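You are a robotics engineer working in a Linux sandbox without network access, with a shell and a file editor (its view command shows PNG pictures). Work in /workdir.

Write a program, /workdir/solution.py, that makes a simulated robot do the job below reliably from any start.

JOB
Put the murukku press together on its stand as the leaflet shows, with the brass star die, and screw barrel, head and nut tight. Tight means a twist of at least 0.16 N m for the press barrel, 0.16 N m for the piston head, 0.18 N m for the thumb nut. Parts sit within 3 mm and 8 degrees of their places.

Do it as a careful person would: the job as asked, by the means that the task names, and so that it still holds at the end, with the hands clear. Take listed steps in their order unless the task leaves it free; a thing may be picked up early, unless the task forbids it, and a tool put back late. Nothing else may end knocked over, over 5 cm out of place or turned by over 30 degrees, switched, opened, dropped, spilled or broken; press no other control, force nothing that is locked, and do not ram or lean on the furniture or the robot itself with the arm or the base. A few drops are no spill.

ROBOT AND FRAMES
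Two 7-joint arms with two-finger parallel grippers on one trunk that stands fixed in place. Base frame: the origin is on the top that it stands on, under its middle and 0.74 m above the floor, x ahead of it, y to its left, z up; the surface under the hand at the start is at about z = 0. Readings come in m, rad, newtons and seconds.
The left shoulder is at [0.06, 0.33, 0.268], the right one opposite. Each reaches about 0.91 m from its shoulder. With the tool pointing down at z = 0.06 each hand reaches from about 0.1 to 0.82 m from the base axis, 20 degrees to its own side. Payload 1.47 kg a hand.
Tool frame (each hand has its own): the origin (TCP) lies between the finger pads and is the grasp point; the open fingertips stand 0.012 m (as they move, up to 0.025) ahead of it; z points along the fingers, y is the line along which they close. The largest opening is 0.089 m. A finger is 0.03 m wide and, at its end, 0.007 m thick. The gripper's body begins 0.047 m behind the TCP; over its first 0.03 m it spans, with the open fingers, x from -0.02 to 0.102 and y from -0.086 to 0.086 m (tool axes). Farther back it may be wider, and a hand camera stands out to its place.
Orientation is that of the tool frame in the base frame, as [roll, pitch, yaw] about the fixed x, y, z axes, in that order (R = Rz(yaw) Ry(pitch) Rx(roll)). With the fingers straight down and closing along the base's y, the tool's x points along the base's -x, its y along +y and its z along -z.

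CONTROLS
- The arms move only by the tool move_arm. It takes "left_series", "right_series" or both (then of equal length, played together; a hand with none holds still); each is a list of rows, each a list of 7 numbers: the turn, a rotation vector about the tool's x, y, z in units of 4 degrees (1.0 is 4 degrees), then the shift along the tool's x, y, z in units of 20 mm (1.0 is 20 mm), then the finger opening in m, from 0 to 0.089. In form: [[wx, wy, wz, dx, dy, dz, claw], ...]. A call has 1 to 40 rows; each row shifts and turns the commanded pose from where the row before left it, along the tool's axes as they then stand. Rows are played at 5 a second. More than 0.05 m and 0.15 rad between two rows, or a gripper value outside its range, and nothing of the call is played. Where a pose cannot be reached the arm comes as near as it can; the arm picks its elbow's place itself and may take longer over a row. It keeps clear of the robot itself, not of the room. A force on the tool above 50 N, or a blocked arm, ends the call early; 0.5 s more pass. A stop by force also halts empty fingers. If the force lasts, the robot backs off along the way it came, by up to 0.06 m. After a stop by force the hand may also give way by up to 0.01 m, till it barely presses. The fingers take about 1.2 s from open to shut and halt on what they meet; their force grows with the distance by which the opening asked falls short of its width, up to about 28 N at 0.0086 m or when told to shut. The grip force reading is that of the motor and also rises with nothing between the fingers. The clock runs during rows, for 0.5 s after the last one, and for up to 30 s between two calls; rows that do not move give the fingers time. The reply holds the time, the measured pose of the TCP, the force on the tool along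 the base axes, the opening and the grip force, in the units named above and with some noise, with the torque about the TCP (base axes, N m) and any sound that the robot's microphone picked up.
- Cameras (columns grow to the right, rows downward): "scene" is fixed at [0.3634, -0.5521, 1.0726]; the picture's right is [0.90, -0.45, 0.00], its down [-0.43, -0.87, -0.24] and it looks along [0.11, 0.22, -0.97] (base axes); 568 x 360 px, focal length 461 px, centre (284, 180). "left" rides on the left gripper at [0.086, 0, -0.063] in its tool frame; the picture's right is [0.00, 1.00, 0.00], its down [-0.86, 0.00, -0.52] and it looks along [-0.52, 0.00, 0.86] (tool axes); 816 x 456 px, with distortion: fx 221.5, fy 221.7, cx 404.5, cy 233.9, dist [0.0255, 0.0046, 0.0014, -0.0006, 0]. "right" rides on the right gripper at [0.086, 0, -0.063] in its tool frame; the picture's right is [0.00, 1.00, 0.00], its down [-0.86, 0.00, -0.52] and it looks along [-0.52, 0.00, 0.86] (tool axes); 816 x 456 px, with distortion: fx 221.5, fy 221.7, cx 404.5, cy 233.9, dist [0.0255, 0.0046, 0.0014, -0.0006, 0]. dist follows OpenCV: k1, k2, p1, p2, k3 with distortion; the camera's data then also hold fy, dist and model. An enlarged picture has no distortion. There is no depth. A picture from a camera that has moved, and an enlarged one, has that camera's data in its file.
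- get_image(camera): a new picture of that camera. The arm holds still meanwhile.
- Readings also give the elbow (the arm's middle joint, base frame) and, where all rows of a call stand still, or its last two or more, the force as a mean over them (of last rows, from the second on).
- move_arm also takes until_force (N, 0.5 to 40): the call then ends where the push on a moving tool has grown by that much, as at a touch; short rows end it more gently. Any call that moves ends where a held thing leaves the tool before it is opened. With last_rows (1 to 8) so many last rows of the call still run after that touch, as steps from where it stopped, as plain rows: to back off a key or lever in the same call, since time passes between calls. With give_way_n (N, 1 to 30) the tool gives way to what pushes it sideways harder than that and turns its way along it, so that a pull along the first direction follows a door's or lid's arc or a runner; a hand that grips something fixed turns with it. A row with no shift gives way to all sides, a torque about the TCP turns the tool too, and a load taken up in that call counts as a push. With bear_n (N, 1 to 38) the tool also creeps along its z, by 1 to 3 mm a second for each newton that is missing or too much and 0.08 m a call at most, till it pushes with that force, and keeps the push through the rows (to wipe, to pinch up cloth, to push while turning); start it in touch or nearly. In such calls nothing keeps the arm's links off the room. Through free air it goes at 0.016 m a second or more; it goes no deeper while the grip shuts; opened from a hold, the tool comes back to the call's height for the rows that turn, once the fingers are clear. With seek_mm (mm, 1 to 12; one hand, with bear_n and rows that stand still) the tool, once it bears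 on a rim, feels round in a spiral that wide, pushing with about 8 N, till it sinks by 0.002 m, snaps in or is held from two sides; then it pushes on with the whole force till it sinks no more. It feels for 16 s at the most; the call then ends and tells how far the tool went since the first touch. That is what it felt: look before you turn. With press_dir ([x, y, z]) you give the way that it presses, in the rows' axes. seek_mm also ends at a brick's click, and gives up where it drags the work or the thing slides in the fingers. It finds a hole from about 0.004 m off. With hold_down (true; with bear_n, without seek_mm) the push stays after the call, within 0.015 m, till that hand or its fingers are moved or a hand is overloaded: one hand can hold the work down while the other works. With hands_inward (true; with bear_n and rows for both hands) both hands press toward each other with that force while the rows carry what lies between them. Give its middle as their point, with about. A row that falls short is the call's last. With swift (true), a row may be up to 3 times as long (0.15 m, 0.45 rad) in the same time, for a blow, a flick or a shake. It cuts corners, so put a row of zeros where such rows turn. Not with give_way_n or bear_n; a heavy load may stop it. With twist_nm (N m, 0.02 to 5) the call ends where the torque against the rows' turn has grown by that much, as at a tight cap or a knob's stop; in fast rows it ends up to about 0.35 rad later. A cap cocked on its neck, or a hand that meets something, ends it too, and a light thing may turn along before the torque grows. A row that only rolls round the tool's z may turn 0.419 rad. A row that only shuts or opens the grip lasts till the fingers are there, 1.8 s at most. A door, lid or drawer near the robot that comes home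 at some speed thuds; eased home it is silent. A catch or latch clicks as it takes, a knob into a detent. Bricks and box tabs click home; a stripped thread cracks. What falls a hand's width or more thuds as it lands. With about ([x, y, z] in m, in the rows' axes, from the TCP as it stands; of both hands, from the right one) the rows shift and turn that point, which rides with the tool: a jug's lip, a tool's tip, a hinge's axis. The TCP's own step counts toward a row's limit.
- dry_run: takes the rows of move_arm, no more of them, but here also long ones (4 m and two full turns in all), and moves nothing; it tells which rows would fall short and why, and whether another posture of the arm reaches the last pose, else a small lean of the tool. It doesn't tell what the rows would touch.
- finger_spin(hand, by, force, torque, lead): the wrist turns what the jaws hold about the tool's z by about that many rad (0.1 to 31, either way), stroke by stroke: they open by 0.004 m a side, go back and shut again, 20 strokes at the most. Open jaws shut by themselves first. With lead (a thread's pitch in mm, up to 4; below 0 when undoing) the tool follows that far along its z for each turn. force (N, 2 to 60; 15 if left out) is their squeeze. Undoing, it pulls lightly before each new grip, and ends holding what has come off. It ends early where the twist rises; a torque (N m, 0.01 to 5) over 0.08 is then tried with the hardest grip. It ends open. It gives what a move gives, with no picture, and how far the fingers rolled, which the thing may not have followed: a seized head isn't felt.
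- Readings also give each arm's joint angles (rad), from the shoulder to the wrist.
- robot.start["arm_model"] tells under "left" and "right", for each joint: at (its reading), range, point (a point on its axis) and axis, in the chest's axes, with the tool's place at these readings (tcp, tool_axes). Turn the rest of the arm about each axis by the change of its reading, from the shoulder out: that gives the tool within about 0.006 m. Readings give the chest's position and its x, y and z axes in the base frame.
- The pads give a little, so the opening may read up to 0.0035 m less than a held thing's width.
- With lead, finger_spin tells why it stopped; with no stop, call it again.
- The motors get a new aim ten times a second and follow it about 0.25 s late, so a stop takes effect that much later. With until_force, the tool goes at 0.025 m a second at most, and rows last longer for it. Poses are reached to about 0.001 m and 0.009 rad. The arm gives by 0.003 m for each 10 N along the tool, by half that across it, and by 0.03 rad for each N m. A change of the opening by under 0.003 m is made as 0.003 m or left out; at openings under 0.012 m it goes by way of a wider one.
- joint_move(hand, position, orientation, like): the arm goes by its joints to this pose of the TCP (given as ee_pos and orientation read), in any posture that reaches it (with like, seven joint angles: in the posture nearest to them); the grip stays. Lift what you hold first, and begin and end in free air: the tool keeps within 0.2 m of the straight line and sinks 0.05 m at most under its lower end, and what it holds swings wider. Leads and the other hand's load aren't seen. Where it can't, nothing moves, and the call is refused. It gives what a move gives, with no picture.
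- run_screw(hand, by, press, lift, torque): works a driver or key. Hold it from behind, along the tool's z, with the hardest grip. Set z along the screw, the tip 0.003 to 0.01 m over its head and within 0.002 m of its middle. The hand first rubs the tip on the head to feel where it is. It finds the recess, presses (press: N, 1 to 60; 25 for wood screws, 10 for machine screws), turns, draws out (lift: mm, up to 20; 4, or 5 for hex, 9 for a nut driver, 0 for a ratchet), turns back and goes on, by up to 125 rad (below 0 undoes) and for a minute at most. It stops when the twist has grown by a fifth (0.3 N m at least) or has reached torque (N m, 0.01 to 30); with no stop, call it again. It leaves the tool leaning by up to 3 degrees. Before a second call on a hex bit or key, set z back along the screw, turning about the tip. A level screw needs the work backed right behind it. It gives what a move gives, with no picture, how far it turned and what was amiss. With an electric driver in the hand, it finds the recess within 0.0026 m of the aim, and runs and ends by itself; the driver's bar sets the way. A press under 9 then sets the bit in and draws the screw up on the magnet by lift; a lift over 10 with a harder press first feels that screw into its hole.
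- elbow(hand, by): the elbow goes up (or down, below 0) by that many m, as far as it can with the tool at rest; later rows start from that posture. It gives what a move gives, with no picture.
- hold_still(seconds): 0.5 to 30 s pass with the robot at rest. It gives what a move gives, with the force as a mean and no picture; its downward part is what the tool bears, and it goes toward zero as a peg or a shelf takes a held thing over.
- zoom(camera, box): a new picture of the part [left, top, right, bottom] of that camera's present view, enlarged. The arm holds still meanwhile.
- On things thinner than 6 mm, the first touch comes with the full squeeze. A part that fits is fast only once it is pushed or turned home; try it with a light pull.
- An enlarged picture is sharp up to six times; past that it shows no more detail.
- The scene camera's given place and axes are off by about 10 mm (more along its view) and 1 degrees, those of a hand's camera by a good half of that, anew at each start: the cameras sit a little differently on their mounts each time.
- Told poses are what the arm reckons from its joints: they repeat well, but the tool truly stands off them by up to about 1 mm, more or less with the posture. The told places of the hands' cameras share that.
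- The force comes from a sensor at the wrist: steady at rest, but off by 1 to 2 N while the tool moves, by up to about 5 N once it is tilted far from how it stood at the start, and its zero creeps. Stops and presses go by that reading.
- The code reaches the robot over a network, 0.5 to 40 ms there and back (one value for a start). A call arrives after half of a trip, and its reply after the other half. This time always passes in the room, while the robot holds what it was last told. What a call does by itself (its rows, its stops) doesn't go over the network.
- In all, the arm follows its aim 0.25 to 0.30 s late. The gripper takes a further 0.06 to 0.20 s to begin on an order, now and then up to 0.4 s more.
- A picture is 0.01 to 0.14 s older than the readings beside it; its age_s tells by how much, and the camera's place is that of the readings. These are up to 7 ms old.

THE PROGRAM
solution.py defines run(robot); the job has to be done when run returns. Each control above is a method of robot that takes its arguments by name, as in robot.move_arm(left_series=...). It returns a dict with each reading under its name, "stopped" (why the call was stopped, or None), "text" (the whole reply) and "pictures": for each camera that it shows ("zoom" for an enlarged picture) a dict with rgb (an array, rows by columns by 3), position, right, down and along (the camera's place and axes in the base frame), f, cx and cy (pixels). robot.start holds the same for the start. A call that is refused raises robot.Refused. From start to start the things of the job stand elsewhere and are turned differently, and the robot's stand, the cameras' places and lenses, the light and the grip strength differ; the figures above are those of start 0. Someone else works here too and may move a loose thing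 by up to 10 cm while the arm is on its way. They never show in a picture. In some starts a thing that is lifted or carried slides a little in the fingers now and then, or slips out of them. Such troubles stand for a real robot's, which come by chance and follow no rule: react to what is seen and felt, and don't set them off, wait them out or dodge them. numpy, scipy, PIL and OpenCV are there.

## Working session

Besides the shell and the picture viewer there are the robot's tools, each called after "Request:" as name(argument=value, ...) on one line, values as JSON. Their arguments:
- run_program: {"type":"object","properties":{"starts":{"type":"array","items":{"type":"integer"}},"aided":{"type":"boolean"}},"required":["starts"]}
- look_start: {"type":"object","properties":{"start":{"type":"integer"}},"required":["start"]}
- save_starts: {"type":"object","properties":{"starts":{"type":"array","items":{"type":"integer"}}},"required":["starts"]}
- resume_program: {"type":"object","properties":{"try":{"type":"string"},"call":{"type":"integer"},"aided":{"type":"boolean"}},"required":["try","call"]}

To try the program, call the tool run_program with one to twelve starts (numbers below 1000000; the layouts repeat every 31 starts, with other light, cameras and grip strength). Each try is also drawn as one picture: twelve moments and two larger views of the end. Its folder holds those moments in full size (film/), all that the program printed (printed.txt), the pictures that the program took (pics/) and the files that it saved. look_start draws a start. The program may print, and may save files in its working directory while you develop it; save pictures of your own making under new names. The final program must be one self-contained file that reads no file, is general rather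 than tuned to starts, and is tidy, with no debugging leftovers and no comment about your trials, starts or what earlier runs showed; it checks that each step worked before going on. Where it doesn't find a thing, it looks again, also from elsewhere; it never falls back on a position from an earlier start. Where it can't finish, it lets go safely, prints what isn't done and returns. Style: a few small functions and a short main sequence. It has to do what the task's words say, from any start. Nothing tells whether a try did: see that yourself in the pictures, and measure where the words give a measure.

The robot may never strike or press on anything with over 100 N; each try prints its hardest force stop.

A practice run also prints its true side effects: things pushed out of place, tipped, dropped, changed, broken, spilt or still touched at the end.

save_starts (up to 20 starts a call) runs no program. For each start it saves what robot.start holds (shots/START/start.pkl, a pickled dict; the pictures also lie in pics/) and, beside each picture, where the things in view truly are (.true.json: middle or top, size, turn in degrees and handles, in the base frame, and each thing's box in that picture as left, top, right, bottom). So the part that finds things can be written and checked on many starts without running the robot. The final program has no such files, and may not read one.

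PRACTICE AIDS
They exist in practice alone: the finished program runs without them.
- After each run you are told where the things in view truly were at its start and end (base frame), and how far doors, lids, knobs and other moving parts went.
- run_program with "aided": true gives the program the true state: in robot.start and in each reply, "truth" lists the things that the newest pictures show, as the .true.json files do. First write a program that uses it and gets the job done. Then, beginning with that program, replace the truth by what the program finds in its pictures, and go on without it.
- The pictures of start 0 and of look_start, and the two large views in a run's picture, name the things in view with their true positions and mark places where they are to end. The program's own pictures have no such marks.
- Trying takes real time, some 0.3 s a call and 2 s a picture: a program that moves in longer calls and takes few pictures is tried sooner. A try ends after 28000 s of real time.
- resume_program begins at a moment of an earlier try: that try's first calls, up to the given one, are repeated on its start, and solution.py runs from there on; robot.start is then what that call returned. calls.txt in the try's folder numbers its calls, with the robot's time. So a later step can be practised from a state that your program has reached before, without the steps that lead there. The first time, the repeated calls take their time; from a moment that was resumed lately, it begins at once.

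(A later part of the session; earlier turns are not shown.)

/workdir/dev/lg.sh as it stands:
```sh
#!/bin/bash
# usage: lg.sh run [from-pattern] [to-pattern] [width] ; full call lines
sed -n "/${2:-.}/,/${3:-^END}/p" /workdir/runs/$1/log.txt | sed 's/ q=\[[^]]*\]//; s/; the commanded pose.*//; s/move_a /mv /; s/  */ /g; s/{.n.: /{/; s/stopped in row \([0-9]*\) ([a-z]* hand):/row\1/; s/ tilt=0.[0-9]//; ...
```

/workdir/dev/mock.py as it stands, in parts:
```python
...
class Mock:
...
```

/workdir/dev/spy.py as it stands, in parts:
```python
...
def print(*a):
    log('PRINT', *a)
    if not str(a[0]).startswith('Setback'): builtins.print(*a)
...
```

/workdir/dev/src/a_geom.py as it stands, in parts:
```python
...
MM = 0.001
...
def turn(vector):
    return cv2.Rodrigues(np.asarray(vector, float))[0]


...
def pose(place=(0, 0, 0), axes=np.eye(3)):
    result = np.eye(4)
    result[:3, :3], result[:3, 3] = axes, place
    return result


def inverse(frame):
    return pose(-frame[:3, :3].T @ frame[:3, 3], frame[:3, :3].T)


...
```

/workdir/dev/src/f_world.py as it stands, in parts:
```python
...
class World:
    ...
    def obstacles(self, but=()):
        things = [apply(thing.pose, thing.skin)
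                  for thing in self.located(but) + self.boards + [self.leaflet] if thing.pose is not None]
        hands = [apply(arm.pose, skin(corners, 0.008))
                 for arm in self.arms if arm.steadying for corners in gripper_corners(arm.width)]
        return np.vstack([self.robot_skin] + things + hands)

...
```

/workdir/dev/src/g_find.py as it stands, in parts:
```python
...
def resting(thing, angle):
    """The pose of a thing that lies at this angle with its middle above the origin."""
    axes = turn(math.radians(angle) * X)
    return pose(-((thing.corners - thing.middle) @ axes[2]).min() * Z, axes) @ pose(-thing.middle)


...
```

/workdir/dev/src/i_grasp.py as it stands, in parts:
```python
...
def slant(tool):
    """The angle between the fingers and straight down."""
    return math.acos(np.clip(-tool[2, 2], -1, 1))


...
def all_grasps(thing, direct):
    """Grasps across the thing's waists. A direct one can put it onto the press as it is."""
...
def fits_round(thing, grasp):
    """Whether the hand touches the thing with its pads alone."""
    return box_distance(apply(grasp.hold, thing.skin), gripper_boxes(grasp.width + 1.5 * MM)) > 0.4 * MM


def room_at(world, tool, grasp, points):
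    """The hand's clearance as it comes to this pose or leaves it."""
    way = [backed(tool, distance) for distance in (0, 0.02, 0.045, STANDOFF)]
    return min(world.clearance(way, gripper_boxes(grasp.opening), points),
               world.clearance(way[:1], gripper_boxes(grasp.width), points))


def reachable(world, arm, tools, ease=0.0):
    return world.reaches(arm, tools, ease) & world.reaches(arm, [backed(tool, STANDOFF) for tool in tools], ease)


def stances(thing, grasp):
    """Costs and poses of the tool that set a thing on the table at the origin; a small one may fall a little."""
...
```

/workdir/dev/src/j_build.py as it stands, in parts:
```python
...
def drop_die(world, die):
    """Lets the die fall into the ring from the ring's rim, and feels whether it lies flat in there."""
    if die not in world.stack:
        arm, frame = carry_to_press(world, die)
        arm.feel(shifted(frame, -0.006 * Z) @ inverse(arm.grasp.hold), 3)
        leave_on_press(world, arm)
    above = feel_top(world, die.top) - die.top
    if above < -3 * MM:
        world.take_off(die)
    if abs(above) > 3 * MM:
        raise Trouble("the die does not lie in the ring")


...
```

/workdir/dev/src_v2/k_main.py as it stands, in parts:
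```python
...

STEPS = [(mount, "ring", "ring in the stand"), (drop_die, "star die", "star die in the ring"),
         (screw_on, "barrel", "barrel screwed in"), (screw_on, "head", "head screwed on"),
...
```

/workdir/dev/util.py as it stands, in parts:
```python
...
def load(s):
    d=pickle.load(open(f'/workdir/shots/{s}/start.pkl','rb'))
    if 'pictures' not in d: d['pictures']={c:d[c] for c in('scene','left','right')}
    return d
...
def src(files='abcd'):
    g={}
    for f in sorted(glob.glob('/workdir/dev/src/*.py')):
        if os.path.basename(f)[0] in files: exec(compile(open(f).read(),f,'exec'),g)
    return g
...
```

Request:
run_program(starts=[1,11,4,8,5,12,23,20], aided=true)

```text
start 1: the program ran to its end; ended at 1158 s after 513 calls; force stops 0; side effects: none; picture: runs/035_start1/film.png
truly, at the start (base frame, m): press stand middle [0.342, 0.236, 0.011], turned 3.0 degrees; die ring middle [0.612, 0.237, 0.02], turned -133.0 degrees; star die middle [0.583, 0.345, 0.022], turned -133.0 degrees; crank middle [0.177, 0.003, 0.035], turned -127.0 degrees; washer middle [0.127, -0.087, 0.023], turned -137.0 degrees; press barrel middle [0.721, 0.255, 0.034], turned -73.0 degrees; piston head middle [0.208, -0.097, 0.04], turned 42.0 degrees; thumb nut middle [0.119, -0.163, 0.013], turned -55.0 degrees; murukku press leaflet middle [0.569, -0.046, 0.133], turned -135.0 degrees; ribbon die middle [0.528, 0.286, 0.022], turned -133.0 degrees; crank board middle [0.209, -0.086, 0.011], turned -137.0 degrees; sev die middle [0.637, 0.404, 0.022], turned -133.0 degrees; die board middle [0.619, 0.311, 0.011], turned -133.0 degrees
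truly, at the end (base frame, m): press stand middle [0.347, 0.237, 0.011], turned 0.0 degrees; die ring middle [0.347, 0.238, 0.025], turned 152.0 degrees; star die middle [0.347, 0.237, 0.021], turned 138.0 degrees; crank middle [0.371, 0.259, 0.165], turned 41.0 degrees; washer middle [0.346, 0.238, 0.155], turned -78.0 degrees; press barrel middle [0.347, 0.238, 0.07], turned -145.0 degrees; piston head middle [0.347, 0.238, 0.1], turned 42.0 degrees; thumb nut middle [0.347, 0.238, 0.164], turned -100.0 degrees
The press is put together and tight.

start 11: the program ran to its end; ended at 2224 s after 949 calls; force stops 0; side effects: none; picture: runs/035_start11/film.png
truly, at the start (base frame, m): press stand middle [0.33, 0.184, 0.011], turned 172.0 degrees; die ring middle [0.549, 0.24, 0.018], turned -77.0 degrees; star die middle [0.54, 0.403, 0.022], turned -123.0 degrees; crank middle [0.156, 0.071, 0.035], turned -3.0 degrees; washer middle [0.085, -0.071, 0.023], turned -135.0 degrees; press barrel middle [0.662, 0.366, 0.037], turned 161.0 degrees; piston head middle [0.364, 0.108, 0.028], turned 23.0 degrees; thumb nut middle [0.1, -0.181, 0.007], turned 38.0 degrees; murukku press leaflet middle [0.535, -0.017, 0.133], turned -137.0 degrees; ribbon die middle [0.497, 0.336, 0.022], turned -123.0 degrees; sev die middle [0.583, 0.471, 0.022], turned -123.0 degrees; die board middle [0.582, 0.376, 0.011], turned -123.0 degrees; crank board middle [0.166, -0.067, 0.011], turned -135.0 degrees
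truly, at the end (base frame, m): press stand middle [0.332, 0.184, 0.011], turned 170.0 degrees; die ring middle [0.331, 0.185, 0.025], turned -58.0 degrees; star die middle [0.331, 0.186, 0.021], turned 167.0 degrees; press barrel middle [0.331, 0.185, 0.07], turned 160.0 degrees; piston head middle [0.331, 0.185, 0.1], turned -62.0 degrees; thumb nut middle [0.1, -0.181, 0.007], turned 38.0 degrees
Not done: washer on the stud, nut screwed on

start 4: the program ran to its end; ended at 1401 s after 663 calls; force stops 0; side effects: none; picture: runs/035_start4/film.png
truly, at the start (base frame, m): press stand middle [0.188, 0.013, 0.011], turned 161.0 degrees; die ring middle [0.304, 0.222, 0.02], turned 103.0 degrees; star die middle [0.217, 0.343, 0.022], turned -94.0 degrees; crank middle [0.245, -0.198, 0.035], turned 75.0 degrees; washer middle [0.239, -0.34, 0.023], turned -91.0 degrees; press barrel middle [0.297, 0.42, 0.037], turned -82.0 degrees; piston head middle [0.317, -0.304, 0.04], turned 148.0 degrees; thumb nut middle [0.309, -0.402, 0.01], turned -40.0 degrees; murukku press leaflet middle [0.542, 0.029, 0.133], turned -93.0 degrees; crank board middle [0.295, -0.281, 0.011], turned -91.0 degrees; ribbon die middle [0.212, 0.263, 0.022], turned -94.0 degrees; die board middle [0.267, 0.339, 0.011], turned -94.0 degrees
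truly, at the end (base frame, m): press stand middle [0.194, 0.011, 0.011], turned 155.0 degrees; die ring middle [0.195, 0.012, 0.025], turned -25.0 degrees; crank middle [0.219, -0.009, 0.165], turned -42.0 degrees; washer middle [0.195, 0.013, 0.155], turned -159.0 degrees; press barrel middle [0.195, 0.012, 0.07], turned 78.0 degrees; piston head middle [0.195, 0.012, 0.1], turned 50.0 degrees; thumb nut middle [0.195, 0.012, 0.164], turned 163.0 degrees
The press is put together and tight.

start 8: the program ran to its end; ended at 1013 s after 442 calls; force stops 0; side effects: none; picture: runs/035_start8/film.png
truly, at the start (base frame, m): press stand middle [0.431, -0.338, 0.011], turned -15.0 degrees; die ring middle [0.201, 0.046, 0.02], turned 147.0 degrees; star die middle [0.19, -0.11, 0.022], turned -52.0 degrees; crank middle [0.834, -0.521, 0.031], turned -36.0 degrees; washer middle [0.705, -0.559, 0.023], turned -40.0 degrees; press barrel middle [0.379, -0.144, 0.034], turned -60.0 degrees; piston head middle [0.653, -0.407, 0.04], turned 29.0 degrees; thumb nut middle [0.644, -0.486, 0.019], turned 131.0 degrees; murukku press leaflet middle [0.597, -0.044, 0.133], turned -42.0 degrees; ribbon die middle [0.239, -0.173, 0.022], turned -52.0 degrees; die board middle [0.229, -0.079, 0.011], turned -52.0 degrees; sev die middle [0.14, -0.047, 0.022], turned -52.0 degrees
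truly, at the end (base frame, m): press stand middle [0.434, -0.338, 0.011], turned -17.0 degrees; die ring middle [0.435, -0.337, 0.025], turned 43.0 degrees; star die middle [0.435, -0.337, 0.021], turned -151.0 degrees; crank middle [0.826, -0.557, 0.016], turned -59.0 degrees; washer middle [0.705, -0.559, 0.023], turned -40.0 degrees; press barrel middle [0.435, -0.337, 0.07], turned 73.0 degrees; piston head middle [0.435, -0.337, 0.1], turned 51.0 degrees; thumb nut middle [0.644, -0.486, 0.019], turned 131.0 degrees
Not done: crank on the square, washer on the stud, nut screwed on

start 5: the program ran to its end; ended at 1746 s after 534 calls; force stops 0; side effects: none; picture: runs/035_start5/film.png
truly, at the start (base frame, m): press stand middle [0.277, -0.088, 0.011], turned 77.0 degrees; die ring middle [0.409, 0.215, 0.02], turned -117.0 degrees; star die middle [0.261, 0.24, 0.022], turned -86.0 degrees; crank middle [0.337, -0.444, 0.035], turned 127.0 degrees; washer middle [0.212, -0.432, 0.023], turned -90.0 degrees; press barrel middle [0.337, 0.347, 0.037], turned -119.0 degrees; piston head middle [0.263, -0.289, 0.04], turned 18.0 degrees; thumb nut middle [0.315, -0.53, 0.007], turned 41.0 degrees; murukku press leaflet middle [0.525, -0.117, 0.133], turned -92.0 degrees; ribbon die middle [0.266, 0.16, 0.022], turned -86.0 degrees; die board middle [0.311, 0.243, 0.011], turned -86.0 degrees
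truly, at the end (base frame, m): press stand middle [0.277, -0.089, 0.011], turned 75.0 degrees; die ring middle [0.278, -0.089, 0.025], turned -159.0 degrees; star die middle [0.278, -0.088, 0.021], turned -114.0 degrees; crank middle [0.257, -0.157, 0.01], turned -28.0 degrees; washer middle [0.212, -0.432, 0.023], turned -90.0 degrees; press barrel middle [0.278, -0.089, 0.07], turned -24.0 degrees; piston head middle [0.278, -0.089, 0.1], turned 76.0 degrees; thumb nut middle [0.315, -0.53, 0.007], turned 41.0 degrees
Not done: crank on the square, washer on the stud, nut screwed on

start 12: the program ran to its end; ended at 1304 s after 629 calls; force stops 0; side effects: none; picture: runs/035_start12/film.png
truly, at the start (base frame, m): press stand middle [0.413, -0.102, 0.011], turned -91.0 degrees; die ring middle [0.515, 0.237, 0.017], turned -57.0 degrees; star die middle [0.354, 0.259, 0.022], turned -86.0 degrees; crank middle [0.355, -0.291, 0.035], turned 5.0 degrees; washer middle [0.352, -0.45, 0.023], turned -73.0 degrees; press barrel middle [0.462, 0.346, 0.037], turned -119.0 degrees; piston head middle [0.453, -0.319, 0.04], turned 106.0 degrees; thumb nut middle [0.408, -0.475, 0.019], turned 139.0 degrees; murukku press leaflet middle [0.641, -0.042, 0.133], turned -89.0 degrees; ribbon die middle [0.359, 0.179, 0.022], turned -86.0 degrees; crank board middle [0.387, -0.376, 0.011], turned -73.0 degrees; die board middle [0.404, 0.262, 0.011], turned -86.0 degrees; sev die middle [0.348, 0.339, 0.022], turned -86.0 degrees
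truly, at the end (base frame, m): press stand middle [0.414, -0.102, 0.011], turned -93.0 degrees; die ring middle [0.415, -0.102, 0.025], turned -115.0 degrees; star die middle [0.415, -0.102, 0.021], turned -170.0 degrees; crank middle [0.417, -0.134, 0.165], turned -86.0 degrees; washer middle [0.415, -0.102, 0.155], turned -168.0 degrees; press barrel middle [0.415, -0.102, 0.07], turned 31.0 degrees; piston head middle [0.415, -0.102, 0.1], turned 97.0 degrees; thumb nut middle [0.415, -0.102, 0.164], turned 108.0 degrees
The press is put together and tight.

start 23: the program ran to its end; ended at 1341 s after 632 calls; force stops 0; side effects: none; picture: runs/035_start23/film.png
truly, at the start (base frame, m): press stand middle [0.175, -0.019, 0.011], turned -116.0 degrees; die ring middle [0.314, 0.272, 0.02], turned -59.0 degrees; star die middle [0.232, 0.311, 0.022], turned -92.0 degrees; crank middle [0.25, -0.219, 0.035], turned 19.0 degrees; washer middle [0.241, -0.341, 0.023], turned -88.0 degrees; press barrel middle [0.348, 0.426, 0.037], turned -125.0 degrees; piston head middle [0.325, -0.303, 0.04], turned 71.0 degrees; thumb nut middle [0.315, -0.398, 0.012], turned 23.0 degrees; murukku press leaflet middle [0.536, -0.04, 0.133], turned -86.0 degrees; crank board middle [0.294, -0.279, 0.011], turned -88.0 degrees; ribbon die middle [0.23, 0.231, 0.022], turned -92.0 degrees; die board middle [0.282, 0.309, 0.011], turned -92.0 degrees
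truly, at the end (base frame, m): press stand middle [0.179, -0.019, 0.011], turned -122.0 degrees; die ring middle [0.179, -0.02, 0.025], turned -65.0 degrees; star die middle [0.179, -0.021, 0.021], turned -126.0 degrees; crank middle [0.177, 0.012, 0.165], turned 93.0 degrees; washer middle [0.178, -0.02, 0.155], turned 135.0 degrees; press barrel middle [0.179, -0.02, 0.07], turned -87.0 degrees; piston head middle [0.179, -0.02, 0.1], turned 94.0 degrees; thumb nut middle [0.179, -0.02, 0.164], turned 171.0 degrees
The press is put together and tight.

start 20: the program ran to its end; ended at 1279 s after 561 calls; force stops 0; side effects: none; picture: runs/035_start20/film.png
truly, at the start (base frame, m): press stand middle [0.314, 0.121, 0.011], turned 150.0 degrees; die ring middle [0.515, 0.338, 0.02], turned 141.0 degrees; star die middle [0.519, 0.425, 0.022], turned -163.0 degrees; crank middle [0.13, -0.084, 0.035], turned -144.0 degrees; washer middle [0.081, -0.066, 0.023], turned -135.0 degrees; press barrel middle [0.629, 0.342, 0.037], turned -21.0 degrees; piston head middle [0.264, -0.068, 0.04], turned -153.0 degrees; thumb nut middle [0.127, -0.183, 0.019], turned -105.0 degrees; murukku press leaflet middle [0.534, -0.01, 0.133], turned -135.0 degrees; ribbon die middle [0.443, 0.401, 0.022], turned -163.0 degrees; die board middle [0.534, 0.378, 0.011], turned -163.0 degrees; sev die middle [0.596, 0.449, 0.022], turned -163.0 degrees; crank board middle [0.162, -0.063, 0.011], turned -135.0 degrees
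truly, at the end (base frame, m): press stand middle [0.315, 0.116, 0.011], turned 145.0 degrees; die ring middle [0.314, 0.115, 0.025], turned -155.0 degrees; star die middle [0.314, 0.115, 0.021], turned -107.0 degrees; crank middle [0.285, 0.102, 0.165], turned -158.0 degrees; press barrel middle [0.314, 0.115, 0.07], turned 29.0 degrees; piston head middle [0.314, 0.115, 0.1], turned -67.0 degrees; thumb nut middle [0.314, 0.115, 0.164], turned -37.0 degrees
The press is put together and tight.
```

```bash
cd /workdir; for s in 1 11 4 8 5 12 23 20; do echo "--- $s"; grep -e '^PRINT' -e '^==== ' -e '^END' runs/035_start$s/log.txt | cut -c1-110 | sed 's/==== STEP/S/; s/PRINT Setback://' | tr '\n' ';' | sed 's/ in the stand//; s/ in the ring//; s/ screwed [oi]n//g; s/ on the square//; s/ on the stud//'; echo; done
```

```text
--- 1
S -1 call 38;S 0 ring call 58 real 355 cpu 71;S 1 star die call 89 real 417 cpu 80;S 2 barrel call 115 real 491 cpu 96;S 3 head call 196 real 637 cpu 103;S 4 crank call 305 real 917 cpu 131;S 5 washer call 344 real 1007 cpu 139;S 6 nut call 369 real 1072 cpu 151;PRINT The press is put together and tight.;END real 1454 cpu 186;
--- 11
S -1 call 40;S 0 ring call 61 real 253 cpu 52;S 1 star die call 160 real 507 cpu 95;S 2 barrel call 189 real 581 cpu 112; the left arm was stopped: stopped in row 6 (left hand): the held thing left the tool; the comma;S 3 head call 315 real 846 cpu 139;S 4 crank call 597 real 1422 cpu 222;S 5 washer call 633 real 1477 cpu 230; the washer does not go into its place.; the fingers have missed the washer.; the left arm was stopped: stopped in row 13 (left hand): the held thing left the tool; the comm; the washer is nowhere in sight.; the washer is nowhere in sight.; the washer is nowhere in sight.; the washer is nowhere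 in sight.; the washer is nowhere in sight.; the washer is nowhere in sight.; the washer is nowhere in sight.; the washer is nowhere in sight.; the washer is nowhere in sight.;PRINT Not done: washer on the stud, nut;END real 6019 cpu 3974;
--- 4
S -1 call 61;S 0 ring call 84 real 364 cpu 61;S 1 star die call 123 real 433 cpu 71;S 2 barrel call 160 real 519 cpu 89; the barrel does not run down its thread.;S 3 head call 278 real 716 cpu 99;S 4 crank call 392 real 977 cpu 116;S 5 washer call 426 real 1051 cpu 123;S 6 nut call 490 real 1185 cpu 139;PRINT The press is put together and tight.;END real 1686 cpu 176;
--- 8
S -1 call 40;S 0 ring call 62 real 326 cpu 66;S 1 star die call 93 real 391 cpu 74;S 2 barrel call 119 real 454 cpu 88;S 3 head call 199 real 606 cpu 93;S 4 crank call 306 real 863 cpu 113; the right arm was stopped: stopped in row 7 (right hand): the held thing left the tool; the com; the crank is out of reach.; the crank is out of reach.; the crank is out of reach.; the crank is out of reach.; the crank is out of reach.; the crank is out of reach.; the crank is out of reach.; the crank is out of reach.; the crank is out of reach.; the crank is out of reach.; the crank is out of reach.;PRINT Not done: crank on the square, washer, nut;END real 1267 cpu 233;
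--- 5
S -1 call 68;S 0 ring call 91 real 374 cpu 69;S 1 star die call 122 real 435 cpu 78;S 2 barrel call 159 real 530 cpu 99;S 3 head call 253 real 730 cpu 118; the right arm was stopped: stopped in row 4 (right hand): the held thing left the tool; the com;S 4 crank call 410 real 1124 cpu 196; the right arm was stopped: stopped in row 27 (right hand): the held thing left the tool; the co; the crank is out of reach.; the crank is out of reach.; the crank is out of reach.; the crank is out of reach.; the crank is out of reach.; the crank is out of reach.; the crank is out of reach.; the crank is out of reach.; the crank is out of reach.; the crank is out of reach.; the crank is out of reach.;PRINT Not done: crank on the square, washer, nut;END real 2542 cpu 1093;
--- 12
S -1 call 58;S 0 ring call 80 real 369 cpu 64;S 1 star die call 134 real 481 cpu 85;S 2 barrel call 171 real 573 cpu 107;S 3 head call 265 real 742 cpu 115;S 4 crank call 383 real 1021 cpu 137;S 5 washer call 420 real 1086 cpu 145;S 6 nut call 446 real 1149 cpu 156; the stand is not in clear sight.;PRINT The press is put together and tight.;END real 1532 cpu 176;
--- 23
S -1 call 64;S 0 ring call 85 real 402 cpu 77;S 1 star die call 117 real 465 cpu 88;S 2 barrel call 162 real 569 cpu 110;S 3 head call 244 real 721 cpu 116;S 4 crank call 367 real 1018 cpu 139; the stand has been moved.;S 5 washer call 437 real 1147 cpu 160;S 6 nut call 467 real 1223 cpu 172;PRINT The press is put together and tight.;END real 1668 cpu 192;
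--- 20
S -1 call 38;S 0 ring call 59 real 351 cpu 68;S 1 star die call 89 real 413 cpu 77;S 2 barrel call 116 real 490 cpu 93;S 3 head call 195 real 630 cpu 101;S 4 crank call 327 real 935 cpu 123;S 5 washer call 366 real 1030 cpu 132;S 6 nut call 404 real 1284 cpu 216;PRINT The press is put together and tight.;END real 1699 cpu 236;
```

```bash
cd /workdir && dev/lg.sh 035_start8 '==== STEP 4' 'out of reach' 200 | head -70; echo; dev/lg.sh 035_start5 '==== STEP 4' 'out of reach' 200 | grep -v '^ #' | head -50
```

```text
==== STEP 4 crank on the square call 306 real 863 cpu 113
 = choose_plan crank right False
> inspect crank right
> calibrate right
 #308 mv r {10} t=685 p=[0.7273 -0.414 0.1389] yaw=-45 f=[-0.8 -0.4 -0.5] tq=[0.05 -0.1 0.01] w=0.0887 g=0 
 #311 mv r {40} t=694 p=[0.7059 -0.582 0.1399] yaw=51 f=[-0.8 -0.5 -0.5] tq=[0.06 -0.1 0.01] w=0.0887 g=0 
 #312 mv r {4} t=695 p=[0.7038 -0.5949 0.1396] yaw=30 f=[-0.7 -0.4 -0.9] tq=[0.05 -0.09 0. ] w=0.0887 g=0 
 = identify crank True [0.8335 -0.5212 0.0323] tilt 11.0 true [0.834, -0.521, 0.031] tilt 11 yaw -36.0
 = inspect crank True [0.8335 -0.5212 0.0323] tilt 11.0 true [0.834, -0.521, 0.031] tilt 11 yaw -36.0
 = choose_plan crank right False
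> pick crank right
 #315 mv r {20} t=708 p=[0.7886 -0.4884 0.1111] tilt=19.0 yaw=144 f=[-0.9 0.1 -0.9] tq=[-0.05 -0.15 0.02] w=0.0348 g=0 
> last_look crank right
 fit last_look crank 0.99 [-0.0009 0.0005 0. -0. -0. 0.0024]
 #317 mv r {1} t=709 p=[0.7965 -0.4938 0.0817] tilt=19.0 yaw=144 f=[-0.6 -0.4 -0.9] tq=[0.02 -0.1 0.03] w=0.0348 g=0 
 #318 mv r {14, until_force: 6} t=713 p=[0.8076 -0.5015 0.0442] tilt=19.0 yaw=144 f=[-0.5 -0.1 -0.6] tq=[-0.01 -0.08 0.02] w=0.0348 g=0 
 #319 mv r {1} t=714 p=[0.8076 -0.5016 0.0443] tilt=19.0 yaw=144 f=[-0.7 -0.5 -0.3] tq=[-0.02 -0.09 0.02] w=0.0189 g=28 
 #320 mv r {4} t=716 p=[0.8077 -0.5015 0.084 ] tilt=18.9 yaw=144 f=[-0.3 0. -1.6] tq=[-0.02 -0.04 0.01] w=0.0189 g=28 
> put_down right
 #322 mv r {21} t=722 p=[0.7318 -0.5961 0.0809] tilt=20.2 yaw=136 f=[-0.6 -0.5 -0.7] tq=[0.03 -0.11 0.03] w=0.0000 g=22 row7 the held thing left the tool
< TROUBLE in put_down : the right arm was stopped: row7 the held thing left the tool
PRINT Setback: the right arm was stopped: row7 the held thing left the tool
> recover
 #323 mv r {1} t=722 p=[0.7318 -0.5958 0.0807] tilt=20.2 yaw=136 f=[-0.6 -0.5 -0.7] tq=[0.04 -0.1 0.04] w=0.0000 g=23 
 #324 mv r {1} t=724 p=[0.7318 -0.5958 0.0807] tilt=20.2 yaw=136 f=[-0.6 -0.4 -0.7] tq=[0.02 -0.1 0.03] w=0.0348 g=0 
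 #325 mv r {5} t=725 p=[0.7112 -0.5842 0.1467] tilt=20.2 yaw=136 f=[-0.6 -0.1 -0.7] tq=[-0.02 -0.09 0.02] w=0.0348 g=0 
> search crank
 #327 mv r {20} t=731 p=[0.5652 -0.7282 0.2715] yaw=30 f=[-0.6 -0.5 0.1] tq=[0.06 -0.07 0.01] w=0.0887 g=0 
 #328 mv r {1} t=732 p=[0.5657 -0.7272 0.2691] yaw=30 f=[-1. -0.5 -0.1] tq=[0.07 -0.13 0. ] w=0.0887 g=0 
 #331 mv r {40} t=741 p=[0.6692 -0.5122 0.2686] tilt=2.2 yaw=-89 f=[-0.8 -0.2 -0.5] tq=[0.03 -0.1 0.01] w=0.0887 g=0 
 #332 mv r {6} t=743 p=[0.6808 -0.4875 0.2693] yaw=-60 f=[-0.7 -0.3 -0.3] tq=[0.04 -0.09 0.01] w=0.0887 g=0 
 = identify crank True [0.8257 -0.556 0.019 ] tilt 86.5 true [0.826, -0.557, 0.016] tilt 89 yaw -59.0
 = choose_plan crank None False
> inspect crank right
> calibrate right
 #335 mv r {6} t=750 p=[0.7503 -0.4251 0.1389] yaw=-60 f=[-0.7 -0.4 -0.3] tq=[0.06 -0.1 0.01] w=0.0887 g=0 
 #338 mv r {40} t=759 p=[0.686 -0.5811 0.1389] yaw=35 f=[-0.6 -0.2 -0.4] tq=[0.03 -0.07 0.01] w=0.0887 g=0 
 #339 mv r {4} t=761 p=[0.6804 -0.5938 0.1383] yaw=15 f=[-0.7 -0.1 -0.2] tq=[0.01 -0.1 0.01] w=0.0887 g=0 
 #340 mv r {1} t=762 p=[0.6811 -0.5954 0.14 ] yaw=15 f=[-0.7 -0.3 -0.6] tq=[0.03 -0.09 0.01] w=0.0887 g=0 
 = identify crank True [0.8255 -0.5574 0.0175] tilt 89.7 true [0.826, -0.557, 0.016] tilt 89 yaw -59.0
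 = inspect crank True [0.8255 -0.5574 0.0175] tilt 89.7 true [0.826, -0.557, 0.016] tilt 89 yaw -59.0
 = choose_plan crank None False
PRINT Setback: the crank is out of reach.

==== STEP 4 crank on the square call 410 real 1124 cpu 196
 = choose_plan crank right True
> gauge_stack right
> calibrate right
 fit fit_stack stand 0.95 [-0.0002 0.0004 -0. -0. -0. -0.0246]
 fit fit_stack press 0.76 [0.002 0.0015 -0. -0. -0. 0.0007]
 = gauge_stack [0.277 -0.0887 0. ] stand [0.2763 -0.0889] true [0.277, -0.089, 0.011] tilt 0 yaw 75.0 | true [0.278, -0.089, 0.1] tilt 0 yaw 76.0
> inspect crank right
> calibrate right
 = identify crank True [0.3367 -0.444 0.035 ] tilt 0.0 true [0.337, -0.444, 0.035] tilt 0 yaw 127.0
 = inspect crank True [0.3367 -0.444 0.035 ] tilt 0.0 true [0.337, -0.444, 0.035] tilt 0 yaw 127.0
 = choose_plan crank right True
> pick crank right
> last_look crank right
 fit last_look crank 0.95 [-0.0001 0.0003 0. 0. 0. -0.01 ]
PRINT Setback: the right arm was stopped: row27 the held thing left the tool
> recover
> search crank
 = identify crank True [0.2549 -0.1571 0.0108] tilt 85.8 true [0.257, -0.157, 0.01] tilt 88 yaw -28.0
 = choose_plan crank None False
> inspect crank right
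> calibrate right
 = identify crank True [0.2546 -0.1572 0.0099] tilt 88.2 true [0.257, -0.157, 0.01] tilt 88 yaw -28.0
 = inspect crank True [0.2546 -0.1572 0.0099] tilt 88.2 true [0.257, -0.157, 0.01] tilt 88 yaw -28.0
 = choose_plan crank None False
PRINT Setback: the crank is out of reach.
```

```bash
cd /workdir && dev/lg.sh 035_start11 '==== STEP 5' 'does not go' 190 | head -60 ; ls runs/035_start8/pics | tail -8;  ls runs/035_start5/pics | tail -4
```

```text
==== STEP 5 washer on the stud call 633 real 1477 cpu 230
 = choose_plan washer left True
> gauge_stack left
> calibrate left
 #635 mv r {14} t=1319 p=[0.1604 -0.1009 0.5501] yaw=-114 f=[-0.5 1.2 0.5] tq=[-0.18 -0.06 -0.02] w=0.0352 g=0 
 #637 mv l {12} t=1322 p=[0.3321 0.1831 0.257 ] yaw=-135 f=[-0.6 0. -1.1] tq=[0.01 -0.11 0. ] w=0.0883 g=0 
 #640 mv l {28} t=1329 p=[0.3323 0.1334 0.2574] yaw=90 f=[-0.4 0.4 -1. ] tq=[-0.06 -0.06 -0.01] w=0.0883 g=0 
 fit fit_stack stand 0.98 [-0.0008 -0.0005 -0. 0. 0. -0.0534]
 fit fit_stack press 0.86 [0.0004 0.002 -0. 0. 0. 0.0234]
 = gauge_stack [0.3315 0.1847 0. ] stand [0.332 0.1833] true [0.332, 0.184, 0.011] tilt 0 yaw 170.0 | true [0.362, 0.201, 0.162] tilt 7 yaw 28.0
> inspect washer left
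> calibrate left
 #643 mv r {6} t=1332 p=[0.2498 -0.1678 0.5501] yaw=-140 f=[-0.7 1.1 0.8] tq=[-0.17 -0.09 -0.01] w=0.0352 g=0 
 #645 mv l {12} t=1335 p=[0.0848 -0.0708 0.1384] yaw=105 f=[-0.4 0. -1.1] tq=[0. -0.07 -0.01] w=0.0883 g=0 
 #646 mv l {1} t=1336 p=[0.0846 -0.0718 0.1403] yaw=105 f=[-0.5 0.2 -0.9] tq=[-0.02 -0.08 -0.01] w=0.0883 g=0 
 #649 mv l {17} t=1340 p=[0.1323 -0.0586 0.1401] yaw=-165 f=[-0.7 0. -1.1] tq=[0. -0.1 -0.02] w=0.0883 g=0 
 = identify washer True [0.0841 -0.0711 0.0225] tilt 0.0 true [0.085, -0.071, 0.023] tilt 0 yaw -135.0
 = inspect washer True [0.0841 -0.0711 0.0225] tilt 0.0 true [0.085, -0.071, 0.023] tilt 0 yaw -135.0
 = choose_plan washer left True
> pick washer left
 #652 mv l {12} t=1373 p=[0.0977 -0.0787 0.112 ] tilt=10.0 yaw=151 f=[-0.6 0.1 -0.9] tq=[-0.01 -0.08 -0.01] w=0.0364 g=0 
> last_look washer left
 fit last_look washer 0.86 [-0.0017 0.0011 -0. -0. -0. 0.038 ]
 #654 mv l {1} t=1374 p=[0.0939 -0.0757 0.0824] tilt=10.0 yaw=151 f=[-0.5 0.2 -1. ] tq=[-0.02 -0.04 -0.01] w=0.0364 g=0 
 #655 mv l {14, until_force: 6} t=1377 p=[0.0867 -0.0725 0.0427] tilt=10.0 yaw=151 f=[-0.5 0.1 -1.1] tq=[0.01 -0.04 0. ] w=0.0364 g=0 
 #656 mv l {1} t=1379 p=[0.0867 -0.0725 0.0427] tilt=9.9 yaw=151 f=[-0.4 0.1 -0.9] tq=[0.03 -0.04 -0.01] w=0.0208 g=28 
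 #657 mv l {4} t=1380 p=[0.0867 -0.0728 0.0821] tilt=9.9 yaw=151 f=[-0.6 0.3 -0.9] tq=[-0.03 -0.07 -0.01] w=0.0208 g=28 
 #659 mv l {39} t=1391 p=[0.3284 0.1828 0.2061] tilt=10.0 yaw=45 f=[-0.7 -0.1 -1.1] tq=[0.04 -0.13 -0.02] w=0.0208 g=28 
 #660 mv l {1} t=1392 p=[0.3296 0.1824 0.2071] tilt=10.0 yaw=45 f=[-0.4 0.1 -0.9] tq=[0. -0.08 -0.02] w=0.0208 g=28 
> check_press left
 fit check_press stand 1.00 [-0.0006 0.0004 -0. 0. -0. 0.0334]
> look_in_hand left
 = look_in_hand washer None slid [0. 0. 0. 0. 0. 0.] [0.3321 0.185 0.1867] true [0.331, 0.184, 0.189] tilt 1 yaw 117.0
 #662 mv l {1} t=1393 p=[0.3295 0.1823 0.208 ] tilt=10.0 yaw=45 f=[-0.6 -0.1 -0.9] tq=[0.04 -0.11 -0.01] w=0.0208 g=28 
> seat left
 #663 mv l {1} t=1394 p=[0.3261 0.1861 0.2082] tilt=10.0 yaw=45 f=[-0.5 -0.2 -0.9] tq=[0.04 -0.09 -0.02] w=0.0208 g=28 
 #664 mv l {28, until_force: 3} t=1399 p=[0.3249 0.1851 0.1855] tilt=10.0 yaw=45 f=[-1. 0. -0.5] tq=[0.03 -0.15 -0.01] w=0.0208 g=28 row24 FORCE
 = foot_height 0.1636
 #665 mv l {2} t=1400 p=[0.3293 0.1823 0.1883] tilt=10.0 yaw=45 f=[-0.5 -0.2 -0.7] tq=[0.03 -0.09 -0.02] w=0.0208 g=28 
 #666 mv l {21, until_force: 2} t=1403 p=[0.3292 0.1826 0.1847] tilt=10.0 yaw=45 f=[-0.7 0.2 -0.5] tq=[0.03 -0.14 -0.02] w=0.0208 g=28 row12 FORCE
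 = foot_height 0.1652
 #667 mv l {2} t=1404 p=[0.3304 0.1819 0.1881] tilt=10.0 yaw=45 f=[-0.8 -0.2 -0.9] tq=[0.04 -0.14 -0.02] w=0.0208 g=28 
 #668 mv l {19, until_force: 2} t=1406 p=[0.3302 0.1818 0.1854] tilt=10.0 yaw=45 f=[-0.8 0. -0.6] tq=[0.04 -0.12 -0.01] w=0.0208 g=27 row9 FORCE
 = foot_height 0.1659
 #669 mv l {2} t=1407 p=[0.3287 0.1835 0.1889] tilt=10.0 yaw=45 f=[-0.7 0. -0.9] tq=[0.03 -0.11 -0.02] w=0.0208 g=28 
 #670 mv l {20, until_force: 2} t=1412 p=[0.3294 0.1829 0.1808] tilt=10.0 yaw=45 f=[-0.4 0. -0.3] tq=[0.03 -0.1 -0.01] w=0.0208 g=27 row20 FORCE
 = foot_height 0.1613
 #671 mv l {2} t=1413 p=[0.3285 0.1828 0.1849] tilt=10.0 yaw=45 f=[0.9 0.3 -0.4] tq=[0.04 -0.13 -0.02] w=0.0208 g=28 
 #672 mv l {9, until_force: 2} t=1414 p=[0.3283 0.1827 0.185 ] tilt=10.0 yaw=45 f=[0.8 0.4 -0.3] tq=[0.06 -0.14 -0.02] w=0.0208 g=28 row3 FORCE
 = foot_height 0.1655
 #673 mv l {2} t=1415 p=[0.3275 0.1826 0.1883] tilt=10.0 yaw=45 f=[-0.4 -0.2 -0.6] tq=[0.05 -0.08 -0.01] w=0.0208 g=28 
 #674 mv l {19, until_force: 2} t=1417 p=[0.3278 0.1825 0.1854] tilt=10.0 yaw=45 f=[-0.9 -0.3 -0.5] tq=[0.05 -0.14 -0.02] w=0.0208 g=28 row9 FORCE
 = foot_height 0.1659
 #675 mv l {2} t=1418 p=[0.3277 0.1812 0.1889] tilt=10.0 yaw=45 f=[-0.7 0. -0.9] tq=[0.01 -0.12 -0.02] w=0.0208 g=28 
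 #676 mv l {20, until_force: 2} t=1421 p=[0.3274 0.1811 0.1852] tilt=10.0 yaw=45 f=[-0.7 -0.4 -0.3] tq=[0.08 -0.1 0. ] w=0.0208 g=28 row11 FORCE
 = foot_height 0.1657
 #677 mv l {2} t=1422 p=[0.3297 0.1809 0.1886] tilt=10.0 yaw=45 f=[-0.5 -0.4 -0.7] tq=[0.07 -0.09 0. ] w=0.0208 g=27 
 #678 mv l {20, until_force: 2} t=1424 p=[0.3296 0.1807 0.1855] tilt=10.0 yaw=45 f=[-0.5 -0.3 -0.3] tq=[0.04 -0.12 -0.02] w=0.0208 g=28 row8 FORCE
 = foot_height 0.1660
 #679 mv l {2} t=1425 p=[0.3314 0.1821 0.1883] tilt=10.0 yaw=45 f=[-0.6 -0.2 -0.9] tq=[0.05 -0.12 -0.02] w=0.0208 g=28 
467_zoom.json
467_zoom.png
472_zoom.json
472_zoom.png
477_zoom.json
477_zoom.png
483_zoom.json
483_zoom.png
585_zoom.json
585_zoom.png
588_zoom.json
588_zoom.png
```

```bash
cd /workdir && dev/lg.sh 035_start11 '==== STEP 5' 'does not go' 190 | grep -e foot_h | awk '{printf "%s ",$3}'; echo;  dev/lg.sh 035_start11 'does not go' 'nowhere' 190 | grep -v -e '^ #.*g=0 *$' | head -70
```

```text
0.1636 0.1652 0.1659 0.1613 0.1655 0.1659 0.1657 0.1660 0.1661 0.1620 0.1599 0.1600 0.1634 0.1639 0.1637 0.1636 0.1638 0.1638 0.1639 0.1638 0.1638 0.1638 0.1634 0.1633 0.1638 0.1639 0.1639 0.1639 0.1640 0.1635 0.1636 0.1638 0.1636 0.1638 0.1637 0.1639 0.1637 0.1637 
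< TROUBLE in seat : the washer does not go into its place
PRINT Setback: the washer does not go into its place.
> recover
 #742 mv l {1} t=1532 p=[0.3321 0.1809 0.1832] tilt=10.0 yaw=45 f=[-0.4 -0.2 -0.6] tq=[0.06 -0.06 0. ] w=0.0208 g=28 
 = foot_height 0.1637
 #743 mv l {3} t=1533 p=[0.3319 0.1812 0.2054] tilt=10.0 yaw=45 f=[-0.4 -0.2 -0.9] tq=[0.05 -0.08 -0.01] w=0.0208 g=28 
> put_down left
 #745 mv l {19} t=1542 p=[0.3471 0.4099 0.0688] tilt=10.2 yaw=60 f=[-0.6 -0.2 -0.6] tq=[0.04 -0.09 -0.01] w=0.0204 g=28 
> look_in_hand left
 = look_in_hand washer None slid [0. 0. 0. 0. 0. 0.] [0.3489 0.4131 0.0508] true [0.347, 0.41, 0.061] tilt 3 yaw 132.0
 #746 mv l {1} t=1543 p=[0.3469 0.4099 0.0636] tilt=10.1 yaw=60 f=[-0.5 -0.3 -0.7] tq=[0.05 -0.11 -0.02] w=0.0204 g=28 
 #747 mv l {32, until_force: 3} t=1549 p=[0.3463 0.4093 0.0276] tilt=10.2 yaw=60 f=[-0.4 -0.6 0. ] tq=[0.06 -0.08 -0.01] w=0.0204 g=28 row28 FORCE
 = choose_plan washer left True
> gauge_stack left
> calibrate left
 fit fit_stack stand 1.00 [-0.0003 -0. -0. -0. -0. -0.0344]
 fit fit_stack press 0.82 [-0.0003 -0.0003 -0. 0. 0. -0.0084]
 = gauge_stack [0.3309 0.1844 0. ] stand [0.3317 0.1833] true [0.332, 0.184, 0.011] tilt 0 yaw 170.0 | true [0.362, 0.201, 0.162] tilt 7 yaw 28.0
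> inspect washer left
> calibrate left
 = identify washer True [0.3465 0.4079 0.0015] tilt 0.0 true [0.347, 0.409, 0.002] tilt 0 yaw 131.0
 = inspect washer True [0.3465 0.4079 0.0015] tilt 0.0 true [0.347, 0.409, 0.002] tilt 0 yaw 131.0
 = choose_plan washer left True
> pick washer left
> last_look washer left
 fit last_look washer 0.68 [-0.004 -0.0008 -0. 0. -0. -0.0175]
 #767 mv l {25, until_force: 2} t=1590 p=[0.3475 0.408 0.0289] tilt=25.0 yaw=-167 f=[0. -0.1 -0.5] tq=[0.01 0.05 0. ] w=0.0300 g=0 row15 FORCE
 #768 mv l {1} t=1591 p=[0.3491 0.4076 0.0312] tilt=24.8 yaw=-167 f=[1.2 -1.2 5.4] tq=[-0.03 0. -0.02] w=0.0000 g=22 
< TROUBLE in pick washer : the fingers have missed the washer
PRINT Setback: the fingers have missed the washer.
> recover
 = choose_plan washer left True
> inspect washer left
> calibrate left
 = identify washer True [0.3446 0.4163 0.0015] tilt 0.0 true [0.345, 0.417, 0.002] tilt 0 yaw 137.0
 = inspect washer True [0.3446 0.4163 0.0015] tilt 0.0 true [0.345, 0.417, 0.002] tilt 0 yaw 137.0
 = choose_plan washer left True
> pick washer left
> last_look washer left
 fit last_look washer 0.71 [-0.0037 -0.0013 -0. 0. -0. -0.0132]
 #784 mv l {24, until_force: 2} t=1624 p=[0.3443 0.4156 0.0289] tilt=24.9 yaw=-163 f=[0.1 0.3 -0.3] tq=[-0.06 0.08 0. ] w=0.0304 g=0 row11 FORCE
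 #785 mv l {1} t=1625 p=[0.3445 0.4155 0.0292] tilt=24.9 yaw=-163 f=[0.5 -0.5 0.3] tq=[-0.04 0.03 -0.01] w=0.0208 g=28 
 #786 mv l {4} t=1627 p=[0.3439 0.4164 0.0682] tilt=24.8 yaw=-163 f=[0.2 -0.1 -0.9] tq=[0.01 0.06 -0.01] w=0.0208 g=28 
 #788 mv l {27} t=1630 p=[0.3404 0.3412 0.2208] tilt=12.0 yaw=153 f=[-0.3 -0.6 -0.8] tq=[0.08 -0.01 -0.03] w=0.0000 g=21 heard: thud | row13 the held thing left the tool
PRINT Setback: the left arm was stopped: row13 the held thing left the tool
> recover
 #789 mv l {1} t=1631 p=[0.3403 0.3411 0.2207] tilt=12.0 yaw=153 f=[-0.2 -0.4 -0.8] tq=[0.06 -0.01 -0.01] w=0.0000 g=21 
> search washer
 = identify washer False lost true [0.439, 0.367, 0.01] tilt 90 yaw 25.0
 = identify washer False lost true [0.439, 0.367, 0.01] tilt 90 yaw 25.0
 = identify washer True [0.5325 0.0949 0.0015] tilt 0.0 true [0.439, 0.367, 0.01] tilt 90 yaw 25.0
 = choose_plan washer None False
> inspect washer left
> calibrate left
 = identify washer False [0.5325 0.0949 0.0015] tilt 0.0 true [0.439, 0.367, 0.01] tilt 90 yaw 25.0
 = inspect washer False lost true [0.439, 0.367, 0.01] tilt 90 yaw 25.0
> search washer
 = identify washer True [0.6225 0.1824 0.0135] tilt 0.0 true [0.439, 0.367, 0.01] tilt 90 yaw 25.0
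 = choose_plan washer left False
> inspect washer left
> calibrate left
 = identify washer False [0.6225 0.1824 0.0135] tilt 0.0 true [0.439, 0.367, 0.01] tilt 90 yaw 25.0
 = inspect washer False lost true [0.439, 0.367, 0.01] tilt 90 yaw 25.0
> search washer
 = identify washer False lost true [0.439, 0.367, 0.01] tilt 90 yaw 25.0
 = identify washer False lost true [0.439, 0.367, 0.01] tilt 90 yaw 25.0
 = identify washer False lost true [0.439, 0.367, 0.01] tilt 90 yaw 25.0
 = identify washer False lost true [0.439, 0.367, 0.01] tilt 90 yaw 25.0
 = identify washer False lost true [0.439, 0.367, 0.01] tilt 90 yaw 25.0
 = identify washer False lost true [0.439, 0.367, 0.01] tilt 90 yaw 25.0
```

```bash
cd /workdir && cat dev/x6.py | head -30; cat dev/util.py; cat dev/mont.py
```

```text
def resume_world(robot, d, first):
    robot.n, s = _pickle.load(open(d + '/ck.pkl', 'rb'))[first]
    robot.start = _pickle.load(open(d + '/start.pkl', 'rb')); _pickle.dump(robot.start, open('start.pkl', 'wb'))
    world = World(robot); r = robot.hold_still(seconds=0.5)
    for a in world.arms: a.read(r)
    _restore(world, s)
    return world

def graze(world, arm, thing, pitch, short, push, yaw, off=0.0):
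    width = thing.waists[0][2]
    arm.look(); t = TRUTH[NAMES[thing.name]]; c = np.array(t['centre']) * (1, 1, 0)
    if t['tilt'] > 3 and t['tilt'] < 177: builtins.print('tilted', t); return
    axes = turn(yaw * Z) @ turn(math.radians(pitch) * Y) @ DOWN
    side = 0 if pitch == 0 else math.copysign(0.015 - off, -axes[2, 0])
    tool = pose(c - axes @ (side, 0, finger_tip(width)), axes)
    arm.claw = width + 0.007
    arm.go(shifted(arm.aim, 0.02 * Z), shifted(tool, 0.04 * Z)); arm.go(shifted(tool, 0.012 * Z)); arm.go(shifted(tool, 0.008 * Z))
    arm.feel(shifted(tool, -0.006 * Z), 2, 0.5 * MM)
    z0 = arm.pose[2, 3] - tool[2, 3]
    if push: arm.move(shifted(arm.aim, -push * Z))
    arm.grip(max(0, width - short)); arm.roll(0, wait=3)
    r = arm.robot.hold_still(seconds=0.5); arm.read(r); w0, g0, f0 = arm.width, r[arm.side + '_gripper_force'], r[arm.side + '_ft_force'][2]
    z1 = arm.pose[2, 3] - tool[2, 3]
    s = arm.move(shifted(arm.aim, 0.012 * Z), stride=MM) or arm.move(shifted(arm.aim, 0.03 * Z), stride=0.01) or arm.move(shifted(arm.aim, 0.05 * X), arm.aim, stride=0.03)
    arm.look(); t = TRUTH[NAMES[thing.name]]
    builtins.print('%s pitch %d short %.1f push %.1f off %.0f: z0 %.1f z1 %.1f w %.1f g %.0f f %.1f -> w %.1f z %.3f tilt %s %s' % (thing.name, pitch, short * 1e3, push * 1e3, off * 1e3, z0 * 1e3, z1 * 1e3, w0 * 1e3, g0, f0, arm.width * 1e3, t['centre'][2], t['tilt'], 'STOP' if s else ''))
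    if t['centre'][2] > 0.015:
        arm.go(shifted(tool, 0.004 * Z), stride=0.01)
    arm.grip(width + 0.012); arm.go(shifted(arm.aim, 0.05 * Z))
import json,pickle,numpy as np,cv2,sys,os
from PIL import Image
sys.path.insert(0,'/workdir/dev')
np.set_printoptions(precision=4,suppress=True,linewidth=160)
def load(s):
    d=pickle.load(open(f'/workdir/shots/{s}/start.pkl','rb'))
    if 'pictures' not in d: d['pictures']={c:d[c] for c in('scene','left','right')}
    return d
def true(s):
    T={}
    for ss in {s,s%31,s%31+31}:
      for c in ['scene','left','right']:
        f=f'/workdir/shots/{ss}/pics/000_{c}.true.json'
        if os.path.exists(f):
            for t in json.load(open(f))['things']: T[t['name']]=t
    return T
def proj(pic,P):
    d=np.asarray(P)-pic['position']; z=d@pic['along']
    x=(d@pic['right'])/z; y=(d@pic['down'])/z
    if 'dist' in pic:
        k1,k2,p1,p2,_=pic['dist']; r=x*x+y*y; g=1+k1*r+k2*r*r
        x,y=x*g+2*p1*x*y+p2*(r+2*x*x),y*g+p1*(r+2*y*y)+2*p2*x*y
    return np.stack([pic['cx']+pic['f']*x,pic['cy']+pic.get('fy',pic['f'])*y],-1)
def loadpic(path):
    d=json.load(open(path.replace('.png','.json')))
    d={k:(np.array(v) if isinstance(v,list) else v) for k,v in d.items()}
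    d['rgb']=np.array(Image.open(path).convert('RGB')); return d
def grid(ims,cols,out,maxw=1900):
    w=max(i.shape[1] for i in ims);h=max(i.shape[0] for i in ims); rows=-(-len(ims)//cols)
    M=np.zeros((h*rows,w*cols,3),np.uint8)
    for k,i in enumerate(ims):
        if i.ndim==2: i=np.dstack([i]*3)
        M[(k//cols)*h:(k//cols)*h+i.shape[0],(k%cols)*w:(k%cols)*w+i.shape[1]]=i
    if M.shape[1]>maxw: M=cv2.resize(M,(maxw,int(M.shape[0]*maxw/M.shape[1])),interpolation=cv2.INTER_AREA)
    Image.fromarray(M).save(out)
import glob
def src(files='abcd'):
    g={}
    for f in sorted(glob.glob('/workdir/dev/src/*.py')):
        if os.path.basename(f)[0] in files: exec(compile(open(f).read(),f,'exec'),g)
    return g
def draw(g,view,thing,frame,im=None,col=(0,255,0)):
    if im is None: im=view.rgb.copy()
    for c,P,uv,n in g['outline'](view,thing,frame):
        for u,v in uv:
            if abs(u)<5000 and abs(v)<5000: cv2.circle(im,(int(round(u)),int(round(v))),1,col,-1)
    return im

def run_views(g,run,want=None):
    """Views of a run, rebuilt from its saved pictures; the eyes carry the last calibration."""
    d=glob.glob('/workdir/runs/'+run)[0]; S=pickle.load(open(d+'/shots.pkl','rb'))
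    eyes={c:g['Eye'](loadpic(d+'/pics/000_%s.png'%c)) for c in('left','right')}
    files={k:sorted((f for f in glob.glob(d+'/pics/*_%s.png'%k) if '/000_' not in f),key=lambda f:int(os.path.basename(f).split('_')[0])) for k in('zoom','left','right')}
    for sh in S:
        sh['file']=files[sh['kind']].pop(0)
        if want and not want(sh): continue
        p=loadpic(sh['file'])
        sh['view']=g['View'](p,eyes[sh['side']],[g['apply'](sh['pose'],1.03*k) for k in g['gripper_corners'](sh['width'])[:7]])
    for sh in S: eyes[sh['side']].error=sh['error']
    return S,eyes
NAMES = {'stand':'press stand','ring':'die ring','star die':'star die','barrel':'press barrel','head':'piston head','crank':'crank','washer':'washer','nut':'thumb nut','steel die':'sev die','copper die':'ribbon die','leaflet':'murukku press leaflet'}
import sys
from PIL import Image
out=sys.argv[1]; cols=int(sys.argv[2]); fs=sys.argv[3:]
ims=[Image.open(f).convert('RGB') for f in fs]
w=max(i.width for i in ims);h=max(i.height for i in ims)
rows=(len(ims)+cols-1)//cols
M=Image.new('RGB',(w*cols,h*rows))
for k,i in enumerate(ims): M.paste(i,((k%cols)*w,(k//cols)*h))
if M.width>1900: M=M.resize((1900,int(M.height*1900/M.width)),Image.LANCZOS)
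M.save(out)
```

```bash
cd /workdir && cat > dev/t33.py <<'E'
"""Offline world from a checkpoint."""
from mock import *
import time
def world_at(run,step,g=None):
    g=g or src('abcdefghijk'); d='/workdir/runs/'+run; st=pickle.load(open(d+'/start.pkl','rb')); s=pickle.load(open(d+'/ck.pkl','rb'))[step][1]
    robot=Mock(g,int(run.split('start')[1])%31); world=g['World'](robot)
    for n,(p,m) in s['things'].items(): world.things[n].pose=p
    world.stack=[world.things[n] for n in s['stack']]
    for b,p in zip(world.boards,s['boards']): b.pose=p
    world.leaflet.pose,world.walls,world.bare=s['leaflet'],s['walls'],s['bare']
    for a,e in zip(world.arms,s['arms']): a.posts=e['posts']; vars(a.eye).update(e['eye'])
    return g,world,robot
if __name__=='__main__':
  for run,c,yaw in (('035_start8',(0.826,-0.557),-59),('035_start5',(0.257,-0.157),-28)):
    g,w,r=world_at(run,4); globals().update(g); cr=w.things['crank']
    for sgn in (90,-90):
      cr.pose=pose((*c,0.012*(run[-1]=='8')*0),turn(np.radians(yaw)*Z))@resting(cr,sgn)
      G=list(all_grasps(cr,False)); arm=w.arms[1]; R=reachable(w,arm,[x.tool for x in G]); pts=w.obstacles(but=[cr])
      G2=[x for x,ok in zip(G,R) if ok]; G3=[x for x in G2 if fits_round(cr,x)]; G4=[x for x in G3 if room_at(w,x.tool,x,pts)>MM]; G5=[x for x in G4 if stances(cr,x)]
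      print(run,sgn,len(G),len(G2),len(G3),len(G4),len(G5))
      for x in sorted(G5,key=lambda x:x.cost+stances(cr,x)[0][0])[:5]: print('  ',x.width,np.degrees(slant(x.tool)).round(),np.degrees(slant(inverse(x.hold))).round(),round(x.cost,2),round(stances(cr,x)[0][0],2))
E
cd dev && python t33.py; python mont.py o.png 2 ../runs/035_start8/pics/3{36,41}_zoom.png 2>/dev/null || ls ../runs/035_start8/pics | grep zoom.png | sed -n '38,60p' | tr '\n' ' '
```

```text
257_zoom.png 260_zoom.png 263_zoom.png 266_zoom.png 270_zoom.png 277_zoom.png 278_zoom.png 349_zoom.png 353_zoom.png 356_zoom.png 370_zoom.png 374_zoom.png 377_zoom.png 383_zoom.png 388_zoom.png 393_zoom.png 398_zoom.png 403_zoom.png 408_zoom.png 412_zoom.png 417_zoom.png 422_zoom.png 427_zoom.png Traceback (most recent call last):
  File "/workdir/dev/t33.py", line 17, in <module>
    cr.pose=pose((*c,0.012*(run[-1]=='8')*0),turn(np.radians(yaw)*Z))@resting(cr,sgn)
                            ~~~^^^^
TypeError: 'function' object is not subscriptable
```

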